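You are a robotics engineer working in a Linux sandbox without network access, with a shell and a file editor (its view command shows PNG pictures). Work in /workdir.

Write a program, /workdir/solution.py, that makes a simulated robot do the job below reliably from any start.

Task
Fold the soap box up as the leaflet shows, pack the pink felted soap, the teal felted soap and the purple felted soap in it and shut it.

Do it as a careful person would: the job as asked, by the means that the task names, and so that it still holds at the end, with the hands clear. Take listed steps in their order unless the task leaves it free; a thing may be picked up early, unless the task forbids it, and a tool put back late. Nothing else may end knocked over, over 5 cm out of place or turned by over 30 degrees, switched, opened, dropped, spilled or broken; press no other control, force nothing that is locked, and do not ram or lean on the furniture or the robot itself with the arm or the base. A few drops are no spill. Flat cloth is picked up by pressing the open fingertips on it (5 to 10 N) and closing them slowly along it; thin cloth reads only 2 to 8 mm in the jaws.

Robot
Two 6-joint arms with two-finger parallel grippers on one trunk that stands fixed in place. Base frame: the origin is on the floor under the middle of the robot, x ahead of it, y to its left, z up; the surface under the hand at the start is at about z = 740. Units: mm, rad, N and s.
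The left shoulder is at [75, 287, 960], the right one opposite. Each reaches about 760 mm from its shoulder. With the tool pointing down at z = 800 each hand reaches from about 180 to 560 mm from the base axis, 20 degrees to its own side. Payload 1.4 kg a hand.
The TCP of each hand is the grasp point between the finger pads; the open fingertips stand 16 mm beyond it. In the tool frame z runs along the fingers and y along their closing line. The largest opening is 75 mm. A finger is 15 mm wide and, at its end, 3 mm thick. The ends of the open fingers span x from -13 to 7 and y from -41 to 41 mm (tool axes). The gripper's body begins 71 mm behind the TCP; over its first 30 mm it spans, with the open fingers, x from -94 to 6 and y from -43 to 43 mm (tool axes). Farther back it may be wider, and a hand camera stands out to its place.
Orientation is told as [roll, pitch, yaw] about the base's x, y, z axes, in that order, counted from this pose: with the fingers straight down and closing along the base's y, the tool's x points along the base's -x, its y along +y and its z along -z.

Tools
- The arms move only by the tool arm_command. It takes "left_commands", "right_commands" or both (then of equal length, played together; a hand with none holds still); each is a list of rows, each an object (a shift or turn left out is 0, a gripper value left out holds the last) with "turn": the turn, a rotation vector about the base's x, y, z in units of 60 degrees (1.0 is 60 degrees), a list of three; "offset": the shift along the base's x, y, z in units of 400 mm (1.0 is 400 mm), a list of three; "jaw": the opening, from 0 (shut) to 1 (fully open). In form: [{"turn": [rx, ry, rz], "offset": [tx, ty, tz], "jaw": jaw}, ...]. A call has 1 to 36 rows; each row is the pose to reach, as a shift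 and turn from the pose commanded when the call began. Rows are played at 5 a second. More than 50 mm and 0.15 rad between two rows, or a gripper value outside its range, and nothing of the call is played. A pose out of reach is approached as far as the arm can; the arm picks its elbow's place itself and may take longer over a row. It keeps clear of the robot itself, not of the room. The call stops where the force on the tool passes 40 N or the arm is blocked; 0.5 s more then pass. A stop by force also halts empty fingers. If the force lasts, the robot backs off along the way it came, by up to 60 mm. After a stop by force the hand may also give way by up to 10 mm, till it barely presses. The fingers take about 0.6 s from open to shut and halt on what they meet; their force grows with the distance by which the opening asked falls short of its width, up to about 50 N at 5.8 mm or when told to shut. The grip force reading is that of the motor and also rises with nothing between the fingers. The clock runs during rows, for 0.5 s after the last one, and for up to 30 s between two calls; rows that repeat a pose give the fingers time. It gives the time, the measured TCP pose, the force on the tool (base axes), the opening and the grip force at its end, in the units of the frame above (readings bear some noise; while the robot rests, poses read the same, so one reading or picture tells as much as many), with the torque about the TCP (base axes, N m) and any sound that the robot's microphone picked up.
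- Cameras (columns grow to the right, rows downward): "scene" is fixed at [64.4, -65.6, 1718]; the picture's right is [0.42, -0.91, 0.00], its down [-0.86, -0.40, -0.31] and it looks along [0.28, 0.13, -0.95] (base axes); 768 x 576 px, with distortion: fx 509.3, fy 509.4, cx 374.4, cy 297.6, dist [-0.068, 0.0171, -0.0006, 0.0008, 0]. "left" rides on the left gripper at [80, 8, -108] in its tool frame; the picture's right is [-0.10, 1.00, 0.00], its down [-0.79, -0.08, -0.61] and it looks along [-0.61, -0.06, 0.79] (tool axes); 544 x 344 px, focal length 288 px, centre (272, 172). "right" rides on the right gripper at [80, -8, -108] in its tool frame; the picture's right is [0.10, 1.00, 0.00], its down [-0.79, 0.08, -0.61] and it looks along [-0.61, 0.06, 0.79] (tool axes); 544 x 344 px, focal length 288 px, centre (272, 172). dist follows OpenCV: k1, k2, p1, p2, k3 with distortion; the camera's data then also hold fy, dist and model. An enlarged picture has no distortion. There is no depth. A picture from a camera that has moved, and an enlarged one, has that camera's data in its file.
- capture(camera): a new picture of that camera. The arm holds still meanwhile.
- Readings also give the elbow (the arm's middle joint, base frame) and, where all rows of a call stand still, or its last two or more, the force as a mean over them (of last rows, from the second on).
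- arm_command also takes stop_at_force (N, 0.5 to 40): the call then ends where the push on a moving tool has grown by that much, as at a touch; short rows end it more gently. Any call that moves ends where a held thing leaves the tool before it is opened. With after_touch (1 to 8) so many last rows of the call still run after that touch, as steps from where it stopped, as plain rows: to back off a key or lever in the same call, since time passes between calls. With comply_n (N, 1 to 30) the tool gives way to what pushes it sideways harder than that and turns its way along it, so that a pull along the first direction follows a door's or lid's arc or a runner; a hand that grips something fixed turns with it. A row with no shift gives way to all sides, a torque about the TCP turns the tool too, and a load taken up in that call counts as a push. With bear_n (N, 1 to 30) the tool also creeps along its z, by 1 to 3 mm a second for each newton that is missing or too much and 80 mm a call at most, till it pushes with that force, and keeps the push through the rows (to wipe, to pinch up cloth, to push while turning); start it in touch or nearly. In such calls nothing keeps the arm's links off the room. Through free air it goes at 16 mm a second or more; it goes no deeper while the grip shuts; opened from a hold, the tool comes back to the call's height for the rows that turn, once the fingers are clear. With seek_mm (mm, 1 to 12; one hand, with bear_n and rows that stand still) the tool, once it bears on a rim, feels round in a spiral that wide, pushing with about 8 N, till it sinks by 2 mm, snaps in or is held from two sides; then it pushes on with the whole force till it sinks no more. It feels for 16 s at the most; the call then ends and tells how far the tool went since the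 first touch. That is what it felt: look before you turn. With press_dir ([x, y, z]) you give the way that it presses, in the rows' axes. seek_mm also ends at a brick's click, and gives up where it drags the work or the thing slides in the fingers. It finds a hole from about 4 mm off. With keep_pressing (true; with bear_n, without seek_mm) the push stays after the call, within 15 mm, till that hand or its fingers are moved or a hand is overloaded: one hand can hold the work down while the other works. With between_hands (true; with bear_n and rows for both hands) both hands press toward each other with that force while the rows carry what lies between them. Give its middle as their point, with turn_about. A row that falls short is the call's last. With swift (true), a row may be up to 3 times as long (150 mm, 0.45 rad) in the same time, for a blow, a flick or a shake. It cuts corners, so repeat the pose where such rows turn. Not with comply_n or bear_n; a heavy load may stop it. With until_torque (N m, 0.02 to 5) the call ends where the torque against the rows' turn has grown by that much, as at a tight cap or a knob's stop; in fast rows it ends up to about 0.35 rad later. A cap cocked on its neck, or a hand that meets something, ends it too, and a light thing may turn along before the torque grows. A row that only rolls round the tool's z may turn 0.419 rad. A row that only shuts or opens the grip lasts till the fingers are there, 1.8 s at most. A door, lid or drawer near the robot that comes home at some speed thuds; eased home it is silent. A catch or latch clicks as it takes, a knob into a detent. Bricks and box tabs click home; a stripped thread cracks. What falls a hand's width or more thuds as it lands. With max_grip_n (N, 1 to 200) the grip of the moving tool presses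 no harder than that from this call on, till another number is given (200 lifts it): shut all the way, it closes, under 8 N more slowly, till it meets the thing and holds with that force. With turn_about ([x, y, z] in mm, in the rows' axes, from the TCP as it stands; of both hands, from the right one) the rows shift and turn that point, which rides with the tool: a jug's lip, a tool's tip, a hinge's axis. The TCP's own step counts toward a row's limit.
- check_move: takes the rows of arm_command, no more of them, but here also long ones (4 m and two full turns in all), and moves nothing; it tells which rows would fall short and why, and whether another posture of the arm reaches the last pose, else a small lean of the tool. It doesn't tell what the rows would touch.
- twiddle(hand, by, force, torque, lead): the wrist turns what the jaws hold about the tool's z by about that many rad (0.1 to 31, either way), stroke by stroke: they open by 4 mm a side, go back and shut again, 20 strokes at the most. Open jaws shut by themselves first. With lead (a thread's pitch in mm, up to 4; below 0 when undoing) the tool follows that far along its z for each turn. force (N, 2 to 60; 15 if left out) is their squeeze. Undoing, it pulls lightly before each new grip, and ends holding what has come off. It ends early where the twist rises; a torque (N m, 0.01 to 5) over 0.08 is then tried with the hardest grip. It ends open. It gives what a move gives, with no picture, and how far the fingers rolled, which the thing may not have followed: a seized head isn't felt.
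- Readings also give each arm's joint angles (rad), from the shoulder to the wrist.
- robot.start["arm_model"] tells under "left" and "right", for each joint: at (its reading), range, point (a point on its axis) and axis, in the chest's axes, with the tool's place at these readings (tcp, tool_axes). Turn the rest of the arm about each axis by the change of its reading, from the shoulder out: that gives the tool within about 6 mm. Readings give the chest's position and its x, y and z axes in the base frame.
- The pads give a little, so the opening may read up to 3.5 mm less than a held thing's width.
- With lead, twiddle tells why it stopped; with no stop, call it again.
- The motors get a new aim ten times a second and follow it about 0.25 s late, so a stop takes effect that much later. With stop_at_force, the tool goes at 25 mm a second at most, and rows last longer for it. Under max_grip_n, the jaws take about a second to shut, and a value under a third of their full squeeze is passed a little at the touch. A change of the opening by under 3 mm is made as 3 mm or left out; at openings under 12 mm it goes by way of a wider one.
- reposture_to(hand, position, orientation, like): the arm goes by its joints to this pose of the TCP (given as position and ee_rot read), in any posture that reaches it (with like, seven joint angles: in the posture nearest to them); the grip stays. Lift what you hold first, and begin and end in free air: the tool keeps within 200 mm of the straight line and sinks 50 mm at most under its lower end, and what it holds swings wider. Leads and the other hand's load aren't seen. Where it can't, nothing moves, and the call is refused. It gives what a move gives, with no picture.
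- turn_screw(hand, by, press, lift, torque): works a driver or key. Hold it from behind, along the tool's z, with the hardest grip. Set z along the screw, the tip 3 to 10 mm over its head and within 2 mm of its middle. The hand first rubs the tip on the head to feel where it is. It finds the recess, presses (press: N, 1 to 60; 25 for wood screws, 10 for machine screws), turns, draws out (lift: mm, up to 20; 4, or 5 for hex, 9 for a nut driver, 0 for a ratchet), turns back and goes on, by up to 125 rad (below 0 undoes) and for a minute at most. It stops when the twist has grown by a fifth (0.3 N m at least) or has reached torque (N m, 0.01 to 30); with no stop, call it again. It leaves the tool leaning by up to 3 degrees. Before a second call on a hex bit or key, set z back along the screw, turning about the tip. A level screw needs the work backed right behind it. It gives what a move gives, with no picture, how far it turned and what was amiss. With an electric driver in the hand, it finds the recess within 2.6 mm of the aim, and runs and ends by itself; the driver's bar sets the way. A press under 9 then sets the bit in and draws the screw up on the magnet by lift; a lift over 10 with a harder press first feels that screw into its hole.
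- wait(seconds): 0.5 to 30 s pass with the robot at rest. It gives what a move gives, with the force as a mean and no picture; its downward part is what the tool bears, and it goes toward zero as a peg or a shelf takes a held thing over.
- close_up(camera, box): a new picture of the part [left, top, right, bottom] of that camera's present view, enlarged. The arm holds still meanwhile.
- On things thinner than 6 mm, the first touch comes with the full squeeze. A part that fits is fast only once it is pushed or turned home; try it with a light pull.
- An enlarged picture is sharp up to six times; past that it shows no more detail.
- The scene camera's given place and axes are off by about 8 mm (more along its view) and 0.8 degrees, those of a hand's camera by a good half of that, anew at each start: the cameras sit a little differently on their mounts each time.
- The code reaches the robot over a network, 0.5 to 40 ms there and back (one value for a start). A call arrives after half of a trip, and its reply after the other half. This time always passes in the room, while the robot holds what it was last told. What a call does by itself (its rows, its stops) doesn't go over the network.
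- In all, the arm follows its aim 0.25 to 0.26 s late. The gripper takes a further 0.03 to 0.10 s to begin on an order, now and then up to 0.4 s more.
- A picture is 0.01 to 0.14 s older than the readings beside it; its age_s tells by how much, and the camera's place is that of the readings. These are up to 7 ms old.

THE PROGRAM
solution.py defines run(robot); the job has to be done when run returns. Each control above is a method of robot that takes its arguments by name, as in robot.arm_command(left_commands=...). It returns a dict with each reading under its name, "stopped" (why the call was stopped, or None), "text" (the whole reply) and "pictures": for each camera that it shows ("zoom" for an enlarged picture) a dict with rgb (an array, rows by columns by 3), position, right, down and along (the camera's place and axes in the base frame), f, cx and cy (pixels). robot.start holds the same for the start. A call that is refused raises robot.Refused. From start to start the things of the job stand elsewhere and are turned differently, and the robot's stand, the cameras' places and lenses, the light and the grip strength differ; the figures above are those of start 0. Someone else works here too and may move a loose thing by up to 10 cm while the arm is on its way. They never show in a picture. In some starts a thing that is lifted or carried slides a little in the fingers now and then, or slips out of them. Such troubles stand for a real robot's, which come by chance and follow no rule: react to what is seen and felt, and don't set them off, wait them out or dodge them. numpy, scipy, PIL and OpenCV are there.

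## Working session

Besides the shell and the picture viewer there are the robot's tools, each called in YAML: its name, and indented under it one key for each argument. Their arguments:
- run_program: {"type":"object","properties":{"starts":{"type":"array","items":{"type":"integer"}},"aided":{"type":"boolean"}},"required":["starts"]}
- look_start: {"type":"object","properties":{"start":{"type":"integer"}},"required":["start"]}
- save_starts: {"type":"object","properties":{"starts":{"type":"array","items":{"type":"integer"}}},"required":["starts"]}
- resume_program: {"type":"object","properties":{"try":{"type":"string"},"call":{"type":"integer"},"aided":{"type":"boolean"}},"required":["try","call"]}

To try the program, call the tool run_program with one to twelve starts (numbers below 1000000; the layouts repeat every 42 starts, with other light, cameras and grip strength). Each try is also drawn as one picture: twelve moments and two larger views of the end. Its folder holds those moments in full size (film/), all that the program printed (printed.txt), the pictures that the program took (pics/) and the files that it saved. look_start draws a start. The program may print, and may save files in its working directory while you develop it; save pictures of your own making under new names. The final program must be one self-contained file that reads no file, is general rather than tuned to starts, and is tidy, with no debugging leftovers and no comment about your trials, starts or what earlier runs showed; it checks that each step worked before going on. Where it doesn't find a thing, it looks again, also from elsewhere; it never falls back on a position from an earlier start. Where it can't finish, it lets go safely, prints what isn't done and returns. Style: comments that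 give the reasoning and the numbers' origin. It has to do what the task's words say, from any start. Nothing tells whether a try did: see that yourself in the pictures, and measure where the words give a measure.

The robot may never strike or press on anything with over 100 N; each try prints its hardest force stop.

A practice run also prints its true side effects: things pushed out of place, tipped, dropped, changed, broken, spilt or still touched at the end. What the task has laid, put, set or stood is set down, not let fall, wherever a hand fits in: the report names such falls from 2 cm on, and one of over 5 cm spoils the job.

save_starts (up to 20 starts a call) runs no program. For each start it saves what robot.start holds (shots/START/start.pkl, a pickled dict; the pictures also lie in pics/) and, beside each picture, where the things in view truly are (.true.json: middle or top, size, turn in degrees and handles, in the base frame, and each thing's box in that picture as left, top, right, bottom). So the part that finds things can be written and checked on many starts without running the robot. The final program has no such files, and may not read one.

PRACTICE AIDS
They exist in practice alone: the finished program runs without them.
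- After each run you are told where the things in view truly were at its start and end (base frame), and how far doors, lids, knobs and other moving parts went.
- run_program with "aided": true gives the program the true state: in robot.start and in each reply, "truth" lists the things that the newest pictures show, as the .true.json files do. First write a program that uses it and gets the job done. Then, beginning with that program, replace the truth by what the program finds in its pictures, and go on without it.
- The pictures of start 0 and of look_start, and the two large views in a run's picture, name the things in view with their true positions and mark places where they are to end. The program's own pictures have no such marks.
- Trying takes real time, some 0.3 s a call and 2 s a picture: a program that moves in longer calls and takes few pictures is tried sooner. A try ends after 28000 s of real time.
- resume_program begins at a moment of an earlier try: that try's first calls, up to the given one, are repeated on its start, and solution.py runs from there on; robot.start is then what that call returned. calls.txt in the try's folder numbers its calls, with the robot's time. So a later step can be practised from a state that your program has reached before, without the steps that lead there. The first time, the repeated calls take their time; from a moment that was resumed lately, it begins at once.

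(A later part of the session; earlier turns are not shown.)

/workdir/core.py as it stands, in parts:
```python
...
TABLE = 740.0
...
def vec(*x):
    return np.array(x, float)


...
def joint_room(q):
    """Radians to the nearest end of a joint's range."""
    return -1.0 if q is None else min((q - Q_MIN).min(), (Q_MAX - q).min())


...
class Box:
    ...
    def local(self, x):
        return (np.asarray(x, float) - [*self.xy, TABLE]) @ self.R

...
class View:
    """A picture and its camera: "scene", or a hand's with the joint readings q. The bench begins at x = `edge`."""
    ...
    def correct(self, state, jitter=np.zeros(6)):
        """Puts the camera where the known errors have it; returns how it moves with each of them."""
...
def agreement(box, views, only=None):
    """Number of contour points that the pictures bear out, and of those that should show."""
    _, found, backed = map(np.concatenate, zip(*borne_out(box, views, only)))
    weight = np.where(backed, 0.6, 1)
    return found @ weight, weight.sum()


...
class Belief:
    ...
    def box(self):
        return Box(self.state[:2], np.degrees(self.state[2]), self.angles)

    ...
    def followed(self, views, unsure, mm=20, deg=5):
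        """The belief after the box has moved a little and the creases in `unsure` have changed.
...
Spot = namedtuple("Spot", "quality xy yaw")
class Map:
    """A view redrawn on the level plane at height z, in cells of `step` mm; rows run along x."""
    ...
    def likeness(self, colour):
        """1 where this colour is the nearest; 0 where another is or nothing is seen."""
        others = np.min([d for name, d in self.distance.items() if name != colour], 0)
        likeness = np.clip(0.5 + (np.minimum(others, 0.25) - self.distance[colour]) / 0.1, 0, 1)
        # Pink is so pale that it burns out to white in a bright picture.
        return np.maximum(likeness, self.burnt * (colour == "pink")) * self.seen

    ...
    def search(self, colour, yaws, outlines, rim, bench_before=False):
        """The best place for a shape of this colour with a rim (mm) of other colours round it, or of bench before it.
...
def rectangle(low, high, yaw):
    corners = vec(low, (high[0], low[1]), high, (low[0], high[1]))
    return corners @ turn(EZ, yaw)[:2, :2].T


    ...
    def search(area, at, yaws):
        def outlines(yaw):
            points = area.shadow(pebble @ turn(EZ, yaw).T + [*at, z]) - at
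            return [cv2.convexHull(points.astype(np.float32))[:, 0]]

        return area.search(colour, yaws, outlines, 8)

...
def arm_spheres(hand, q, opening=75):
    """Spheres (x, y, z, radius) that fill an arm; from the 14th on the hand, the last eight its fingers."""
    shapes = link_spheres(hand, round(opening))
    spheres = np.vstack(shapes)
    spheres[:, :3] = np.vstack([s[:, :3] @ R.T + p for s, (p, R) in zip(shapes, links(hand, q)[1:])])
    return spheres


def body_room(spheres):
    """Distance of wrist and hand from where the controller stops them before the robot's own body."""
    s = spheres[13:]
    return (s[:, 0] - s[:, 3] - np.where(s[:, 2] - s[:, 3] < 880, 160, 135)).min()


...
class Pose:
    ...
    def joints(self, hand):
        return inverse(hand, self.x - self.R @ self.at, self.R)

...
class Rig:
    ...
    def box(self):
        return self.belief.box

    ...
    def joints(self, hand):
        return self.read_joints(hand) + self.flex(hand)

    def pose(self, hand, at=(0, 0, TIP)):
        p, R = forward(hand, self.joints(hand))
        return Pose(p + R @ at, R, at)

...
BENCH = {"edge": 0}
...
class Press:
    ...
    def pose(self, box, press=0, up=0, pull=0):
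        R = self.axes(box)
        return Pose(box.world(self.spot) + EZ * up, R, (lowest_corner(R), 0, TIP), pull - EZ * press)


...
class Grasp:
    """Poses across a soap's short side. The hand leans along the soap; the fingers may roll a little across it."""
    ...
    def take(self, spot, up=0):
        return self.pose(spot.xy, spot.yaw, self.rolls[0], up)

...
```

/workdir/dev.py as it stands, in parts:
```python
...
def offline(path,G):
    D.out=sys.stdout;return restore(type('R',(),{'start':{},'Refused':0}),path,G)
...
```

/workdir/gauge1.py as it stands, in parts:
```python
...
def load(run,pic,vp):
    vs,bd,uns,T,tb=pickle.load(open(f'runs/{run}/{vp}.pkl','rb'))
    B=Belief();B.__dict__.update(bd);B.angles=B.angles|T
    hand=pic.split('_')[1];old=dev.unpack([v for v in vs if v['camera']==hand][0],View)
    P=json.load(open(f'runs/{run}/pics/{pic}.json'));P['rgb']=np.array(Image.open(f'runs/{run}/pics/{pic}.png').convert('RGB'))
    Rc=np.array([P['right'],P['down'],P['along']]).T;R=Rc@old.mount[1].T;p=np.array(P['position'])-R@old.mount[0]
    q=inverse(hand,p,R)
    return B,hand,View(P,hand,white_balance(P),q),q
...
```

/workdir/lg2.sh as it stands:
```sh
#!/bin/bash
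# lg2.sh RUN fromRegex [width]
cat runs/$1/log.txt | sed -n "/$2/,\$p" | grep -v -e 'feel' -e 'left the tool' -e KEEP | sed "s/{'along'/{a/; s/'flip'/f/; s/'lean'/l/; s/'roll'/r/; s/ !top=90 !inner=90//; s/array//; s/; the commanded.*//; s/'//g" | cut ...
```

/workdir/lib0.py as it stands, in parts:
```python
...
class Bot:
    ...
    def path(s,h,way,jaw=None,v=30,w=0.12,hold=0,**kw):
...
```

View /workdir/o.png

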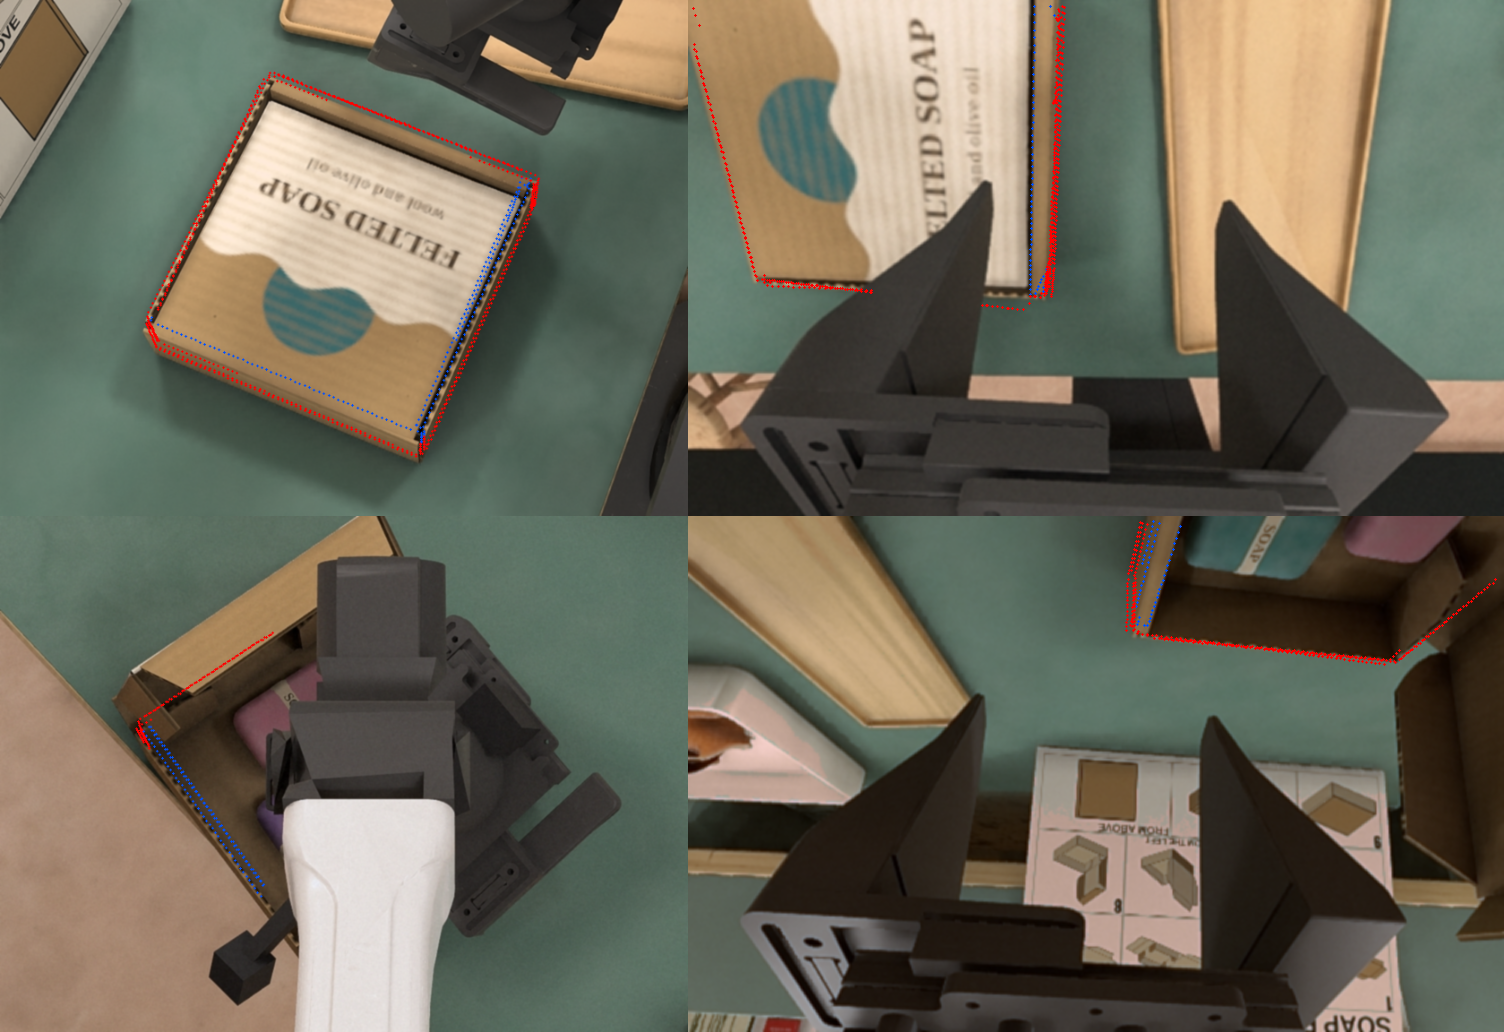

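```bash
cd /workdir && sed -n 110,259p src/a_geom.py && cat > t.py <<'E'
import core,dev
from core import *
rig=dev.offline('100_start24/s10',vars(core))
spot=Spot(1,vec(228,-245),157.5)
def parts(hand,pose,op=62):
    q=pose.joints(hand)
    if q is None: return None
    s=arm_spheres(hand,q,op)
    return np.round([200*(joint_room(q)-.03),body_room(s),(s[:-8,2]-s[:-8,3]).min()-TABLE-48]),np.degrees(q).round()
for flip in (1,-1):
  for lean in (-34,-24,-12,0,12,24,34):
    g=Grasp('right',flip,lean,(0,0),0)
    print(flip,lean,parts('right',g.take(spot)),parts('right',g.take(spot,80)))
E
python3 t.py
```

```text
    return links(hand, q, errors)[5]


def inverse(hand, p, R):
    """Joint angles (elbow up) for a tool pose, or None beyond the arm's length."""
    s, errors = SIDE[hand], KNOWN_ERRORS[hand]
    stand = rot(errors[9:]).T
    w = stand @ (p - R @ WRIST_TO_TCP - shoulder(hand) - errors[6:9])
    swing = np.arctan2(w[1], w[0])
    Q = rot(-EZ * swing) @ stand @ R @ DOWN
    pitch = np.arctan2(Q[0, 2], Q[2, 2])
    x = np.hypot(w[0], w[1]) - 20 + 74 * np.sin(pitch)
    z = w[2] + 74 * np.cos(pitch)
    k = (264 ** 2 + x * x + z * z - 245 ** 2 - 60 ** 2) / (2 * 264 * np.hypot(x, z))
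    if abs(k) > 1:
        return None
    upper = np.arctan2(x, z) - np.arccos(k)
    fore = np.arctan2(x - 264 * np.sin(upper), z - 264 * np.cos(upper)) - np.arctan2(245, 60)
    lean, roll = np.arcsin(np.clip(-Q[1, 2], -1, 1)), np.arctan2(Q[1, 0], Q[1, 1])
    return Q_SQUARE - errors[:6] + [s * swing, upper, fore - upper, pitch - fore, -s * lean, -s * roll]


def joint_room(q):
    """Radians to the nearest end of a joint's range."""
    return -1.0 if q is None else min((q - Q_MIN).min(), (Q_MAX - q).min())


def jacobian(hand, q, point, errors=None):
    """Motion (mm, rad) of a point that rides with the tool, for each radian of each joint."""
    L, s = links(hand, q, errors), SIDE[hand]
    axes = np.array([s * L[0][1][:, 2], L[1][1][:, 1], L[2][1][:, 1], L[3][1][:, 1],
                     -s * L[4][1][:, 0], -s * L[4][1][:, 2]])
    pivots = np.array([L[i][0] for i in (0, 1, 2, 3, 4, 4)])
    return np.c_[np.cross(axes, point - pivots), axes].T


def error_effects(hand, q, point, errors):
    """Motion of a point that rides with the tool, for each of the arm's errors."""
    stand = np.eye(6)
    stand[:3, 3:] = np.cross(np.eye(3), point - shoulder(hand)).T
    return np.c_[jacobian(hand, q, point, errors), stand]


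# ---------------------------------------------------------------- the blank
# Box frame: origin under the middle of the base, u (x) to the far side wall, v (y) to the lid.
# The outline was measured in enlarged pictures of the flat blank.

CARD = 2.7
HALF = 86.5
WALL = 47.0


def mirrored(outline):
    return [(-u, v) for u, v in outline[::-1]]


def symmetric(half):
    return half + mirrored(half)


# name: parent, a point on the crease, the crease's axis (folding up is positive), outline
PANELS = {
    "base": (None, None, None, symmetric([(HALF, -HALF), (HALF, HALF)])),
    "front": ("base", (0, -HALF), (-1, 0), symmetric([(88, -133.5), (88, -HALF)])),
    "top": ("front", (0, -133.5), (-1, 0), symmetric([(84, -140.5), (84, -133.5)])),
    "inner": ("top", (0, -140.5), (-1, 0),
              symmetric([(31, -185), (32, -188), (63, -188), (64, -185), (80.6, -185), (83.8, -140.5)])),
    "back": ("base", (0, HALF), (1, 0), symmetric([(86, HALF), (86, 133.5)])),
    "lid": ("back", (0, 133.5), (1, 0), symmetric([(82, 133.5), (82, 295.5), (76.5, 297)])),
    "flap": ("lid", (0, 297), (1, 0), symmetric([(76.5, 297), (65.5, 334)])),
}
for _name, _s in (("far", 1), ("near", -1)):
    _own = (lambda outline: outline) if _s > 0 else mirrored
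    PANELS[_name] = ("base", (HALF * _s, 0), (0, -_s),
                     _own([(HALF, -83.2), (133.4, -83.2), (133.4, 83.2), (HALF, 83.2)]))
    PANELS[_name + " front ear"] = (_name, (0, -83.2), (-1, 0), _own(
        [(89.3, -83.2), (89.3, -142.9), (121.4, -142.9), (131.4, -122.5), (131.4, -83.2)]))
    PANELS[_name + " back ear"] = (_name, (0, 83.2), (1, 0), _own(
        [(89.3, 83.2), (131.4, 83.2), (131.4, 117.5), (121, 137.1), (89.3, 137.1)]))
    PANELS[_name + " wing"] = ("lid", (82 * _s, 0), (0, -_s), _own(
        [(82, 138.4), (90.5, 140.4), (99, 146.3), (106.2, 154.6), (112.9, 166), (120.7, 182),
         (120.7, 273.3), (82, 288.5)]))
NAMES = list(PANELS)


def lineage(name):
    """The creases between the base and a panel."""
    return [] if name == "base" else lineage(PANELS[name][0]) + [name]


def inside(outline, x):
    """Which of the points x lie in the polygon."""
    a = np.asarray(outline, float)
    b = np.roll(a, -1, 0)
    u, v = x[:, :1], x[:, 1:2]
    rise = np.where(b[:, 1] == a[:, 1], 1e-9, b[:, 1] - a[:, 1])
    crossed = ((a[:, 1] > v) != (b[:, 1] > v)) & (u < a[:, 0] + (v - a[:, 1]) * (b[:, 0] - a[:, 0]) / rise)
    return crossed.sum(1) % 2 == 1


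class Box:
    """Where the blank lies and how far each crease is folded (degrees)."""

    def __init__(self, xy, yaw, angles=None):
        self.xy, self.yaw = vec(*xy), float(yaw)
        self.angles = dict.fromkeys(NAMES[1:], 0.0) | (angles or {})

    def changed(self, angles=None):
        return Box(self.xy, self.yaw, self.angles | (angles or {}))

    @property
    def R(self):
        return turn(EZ, self.yaw)

    def world(self, x):
        return np.asarray(x, float) @ self.R.T + [*self.xy, TABLE]

    def local(self, x):
        return (np.asarray(x, float) - [*self.xy, TABLE]) @ self.R

    def placed(self):
        """For each panel, the turn and shift that take its flat coordinates into the base frame."""
        out = {"base": (self.R, vec(*self.xy, TABLE))}
        for name in NAMES[1:]:
            parent, point, axis, _ = PANELS[name]
            R, pivot = turn([*axis, 0], self.angles[name]), vec(*point, CARD / 2)
            Rp, tp = out[parent]
            out[name] = Rp @ R, Rp @ (pivot - R @ pivot) + tp
        return out

    def point(self, name, u, v):
        """Box coordinates of the point of a panel that lay at u, v in the flat blank."""
        R, t = self.placed()[name]
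        return self.local(R @ [u, v, CARD / 2] + t)


def panel_grid(name):
    corners = np.array(PANELS[name][3], float)
    axes = [np.linspace(lo + 0.5, hi - 0.5, int((hi - lo) / 14) + 2) for lo, hi in zip(corners.min(0), corners.max(0))]
    grid = np.array(list(itertools.product(*axes)))
    grid = np.vstack([grid[inside(corners, grid)], corners])
    return np.c_[grid, np.full(len(grid), CARD / 2)]


PANEL_GRIDS = {name: panel_grid(name) for name in NAMES}


def card_points(box, names=NAMES):
    placed = box.placed()
    return np.vstack([PANEL_GRIDS[n] @ placed[n][0].T + placed[n][1] for n in names])
1 -34 (array([-138.,   11.,    2.]), array([   8.,   26.,  133.,   54.,   74., -156.])) (array([-138.,   36.,   82.]), array([   7.,   12.,  128.,   74.,   74., -156.]))
1 -24 (array([-116.,   -5.,   19.]), array([  12.,   18.,  142.,   44.,   77., -150.])) (array([-117.,   20.,   99.]), array([  11.,    3.,  135.,   66.,   77., -150.]))
1 -12 (array([-87., -23.,  21.]), array([  18.,    9.,  152.,   32.,   82., -141.])) (array([-88.,   2., 101.]), array([  18.,   -8.,  143.,   57.,   82., -141.]))
1 0 (array([-54., -39.,  20.]), array([  27.,    3.,  161.,   19.,   90., -132.])) (array([-55., -14., 100.]), array([  27.,  -18.,  151.,   49.,   90., -132.]))
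1 12 (array([-16., -52.,   2.]), array([  38.,    2.,  168.,    6.,  100., -121.])) (array([-17., -51.,  82.]), array([  38.,  -24.,  158.,   42.,  100., -121.]))
1 24 (array([  4., -73., -18.]), array([  51.,   11.,  172.,   -7.,  113., -109.])) (array([ 25., -64.,  62.]), array([  51.,  -24.,  164.,   35.,  113., -109.]))
1 34 (array([-897.,  -95.,  -36.]), array([  62.,   23., -188.,  343.,  124.,  -98.])) (array([ 21., -79.,  44.]), array([ 61., -18., 167.,  29., 124., -98.]))
-1 -34 (array([108.,  51., -36.]), array([  1.,  45., 115.,  55.,  77.,  18.])) (array([57., 51., 44.]), array([  1.,  31., 114.,  70.,  77.,  18.]))
-1 -24 (array([142.,  41., -18.]), array([  3.,  35., 124.,  46.,  80.,  22.])) (array([83., 41., 62.]), array([  3.,  22., 121.,  63.,  80.,  22.]))
-1 -12 (array([134., -13.,   2.]), array([  6.,  25., 135.,  34.,  84.,  26.])) (array([113.,  12.,  82.]), array([  5.,  10., 129.,  54.,  84.,  26.]))
-1 0 (array([ 97., -40.,  20.]), array([ 10.,  15., 145.,  23.,  90.,  31.])) (array([123., -15., 100.]), array([ 10.,  -1., 138.,  46.,  90.,  31.]))
-1 12 (array([ 63., -63.,  21.]), array([ 16.,   6., 155.,  12.,  97.,  37.])) (array([ 94., -38., 101.]), array([ 15., -12., 146.,  39.,  97.,  36.]))
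-1 24 (array([ 33., -82.,  19.]), array([ 24.,   0., 164.,   2., 107.,  43.])) (array([ 68., -57.,  99.]), array([ 23., -21., 154.,  33., 107.,  42.]))
-1 34 (array([ 11., -93.,   2.]), array([ 32.,  -1., 170.,  -8., 117.,  49.])) (array([ 48., -93.,  82.]), array([ 32., -28., 160.,  29., 117.,  48.]))
```

```bash
cd /workdir && for x in 4:872 10:478 10:885 12:543 34:101 34:219 24:272; do s=${x%:*}; n=${x#*:}; echo "== $x"; ./lg2.sh 100_start$s 'STEP 1 ' 170 | grep -B$([ $s = 12 ] && echo 16 || echo 3) "MISHAP $n"; done
```

```text
== 4:872
plan the far wing 19.5 left {a: 235, f: 1, l: -15, r: 35}
860   seen 393 106 -8  0.85 | (394 112 -8) 
  TEXT 870 [stopped in row 19 (left hand): the force on the tool passed its limit at 40 N (the readings are from after the stop)]
MISHAP 872 a move was cut short
== 10:478
471 roll 30 44 [-0.7 32.9] 4 0 (403 265 -10) NFE=104 top=21 inner=71 FFE=98
476 roll 15 38 [ 1.  22.9] 8 0 (403 265 -10) NFE=91 inner=108 far=83 FFE=91
478 roll 5 33 [ 2.1 24.2] 6 0 (403 265 -10) top=26 inner=113
MISHAP 478 a pose is out of reach
== 10:885
  soap purple 79.4 [443. -28.] 97.5 expected [444. -31.] 105.0 [([445.0, -34.0, 755.0], -82.0)]
876   seen 380 183 -3  0.88 | (380 178 -3) 
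  soap purple 71.6 [326.3 157.9] 90.0 expected [328.3 155.9] 87.1 [([328.0, 148.0, 838.0], -91.0)]
MISHAP 885 a pose is out of reach
== 12:543
STEP 6 the front wall
plan the top 4.1 left {a: -15, f: -1, l: 0, r: 35}
430   seen 390 126 -5  !NFE=110 0.89 | (387 128 -5) 
R top l -1 0 8 7N,6,6 9N,3,3 8N,0,-52
454   seen 393 134 -5 top=0 !NFE=110 0.89 | (389 136 -4) 
plan the top 4.1 left {a: -15, f: -1, l: 0, r: 35}
R top l -1 0 8 9N,8,7 7N,8,7 44N,4,-51
477   seen 397 139 -5 top=0 !NFE=110 0.90 | (393 140 -5) 
plan the top 3.2 right {a: 0, f: -1, l: 0, r: 20}
481   seen 395 141 -5  !NFE=110 0.85 | (393 140 -5) 
R top r -1 0 10 8N,8,9 9N,7,8 10N,7,7 10N,7,7 10N,7,7
510   seen 399 139 -4 top=1 !NFE=110 0.85 | (396 139 -4) 
plan the top 4.1 left {a: -15, f: -1, l: 0, r: 35}
514   seen 399 138 -4  !NFE=110 0.89 | (396 139 -4) 
R top l -1 0 8 11N,8,7 8N,8,7 9N,6,4 37N,-7,-51
543   seen 401 147 -5 top=1 !NFE=110 0.88 | (399 146 -4) 
MISHAP 543 the top panel does not come off the table
== 34:101
89   seen 391 146 9 near=23  0.98 | (392 144 9) near=23
plan the near 37.7 left {a: 0, f: -1, l: 0, r: 35}
  TEXT 99 [stopped in row 5 (left hand): the force on the tool passed its limit at 40 N (the readings are from after the stop)]
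MISHAP 101 a move was cut short
== 34:219
plan the far 9.5 left {a: -60, f: 1, l: 0, r: 35}
196   seen 389 121 -4   0.93 | (388 121 -4) 
R far l 1 0 5 11N,8,4 9N,10,4 11N,10,3 8N,10,3 7N,9,2
MISHAP 219 a pose is out of reach
== 24:272
plan the far 12.3 left {a: -60, f: -1, l: 0, r: 35}
258   seen 340 186 -6   0.71 | (340 186 -5) 
  TEXT 270 [stopped in row 3 (left hand): the force on the tool passed its limit at 40 N (the readings are from after the stop)]
MISHAP 272 a move was cut short
```

```bash
cd /workdir && cat > t.py <<'E'
import core,dev,glob,pickle,json,os
from core import *
SHUT={"back":88,"lid":93,"flap":87}
ims=[]
for r in '099_start14 099_start23 099_start37 100_start4 100_start10 100_start12 100_start34 100_start41 100_start7'.split():
    rig=dev.offline(r+'/s12',vars(core))
    f=sorted(glob.glob(f'runs/{r}/pics/*_scene.png'),key=lambda f:int(os.path.basename(f).split('_')[0]))[-1]
    pic=json.load(open(f[:-3]+'json'));pic['rgb']=cv2.imread(f)[...,::-1]
    view=View(pic,'scene',rig.gains['scene'],BENCH['edge']);view.correct(rig.belief.state)
    rig.belief.angles|=SHUT
    b=rig.belief.followed([view],{},20,5);box=b.box
    area=Map(view,box.xy,(120,120),1,TABLE+44)
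    field=area.search('paper',[box.yaw],lambda yaw:[rectangle((-79,-20),(79,20),yaw)],6)
    print(r,np.round(agreement(box,[view])),round(field.quality,2),box.local([*field.xy,0])[:2])
    im=np.dstack([area.likeness('paper'),area.likeness('card'),area.likeness('pink')])*255;ims.append(im.astype(np.uint8))
cv2.imwrite('o.png',np.vstack([np.hstack(ims[i:i+3]) for i in (0,3,6)]))
E
python3 t.py
```

```text
099_start14 [644. 702.] 0.5 [ -2.8 -57. ]
099_start23 [693. 709.] 0.49 [ -3.1 -55.1]
099_start37 [655. 670.] 0.5 [ -3.5 -57.5]
100_start4 [663. 682.] 0.49 [ -4.1 -54. ]
100_start10 [666. 670.] 0.49 [ -4.6 -54.3]
100_start12 [804. 816.] 0.49 [ -3.9 -55.3]
100_start34 [699. 734.] 0.49 [ -3.9 -55.9]
100_start41 [673. 692.] 0.49 [ -3.3 -59.2]
100_start7 [450. 574.] 0.15 [ 12.1 -43. ]Traceback (most recent call last):
  File "/workdir/t.py", line 16, in <module>
    cv2.imwrite('o.png',np.vstack([np.hstack(ims[i:i+3]) for i in (0,3,6)]))
                        ~~~~~~~~~^^^^^^^^^^^^^^^^^^^^^^^^^^^^^^^^^^^^^^^^^^
    return _nx.concatenate(arrs, 0, dtype=dtype, casting=casting)
           ~~~~~~~~~~~~~~~^^^^^^^^^^^^^^^^^^^^^^^^^^^^^^^^^^^^^^^
ValueError: all the input array dimensions except for the concatenation axis must match exactly, but along dimension 1, the array at index 0 has size 724 and the array at index 1 has size 723
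```

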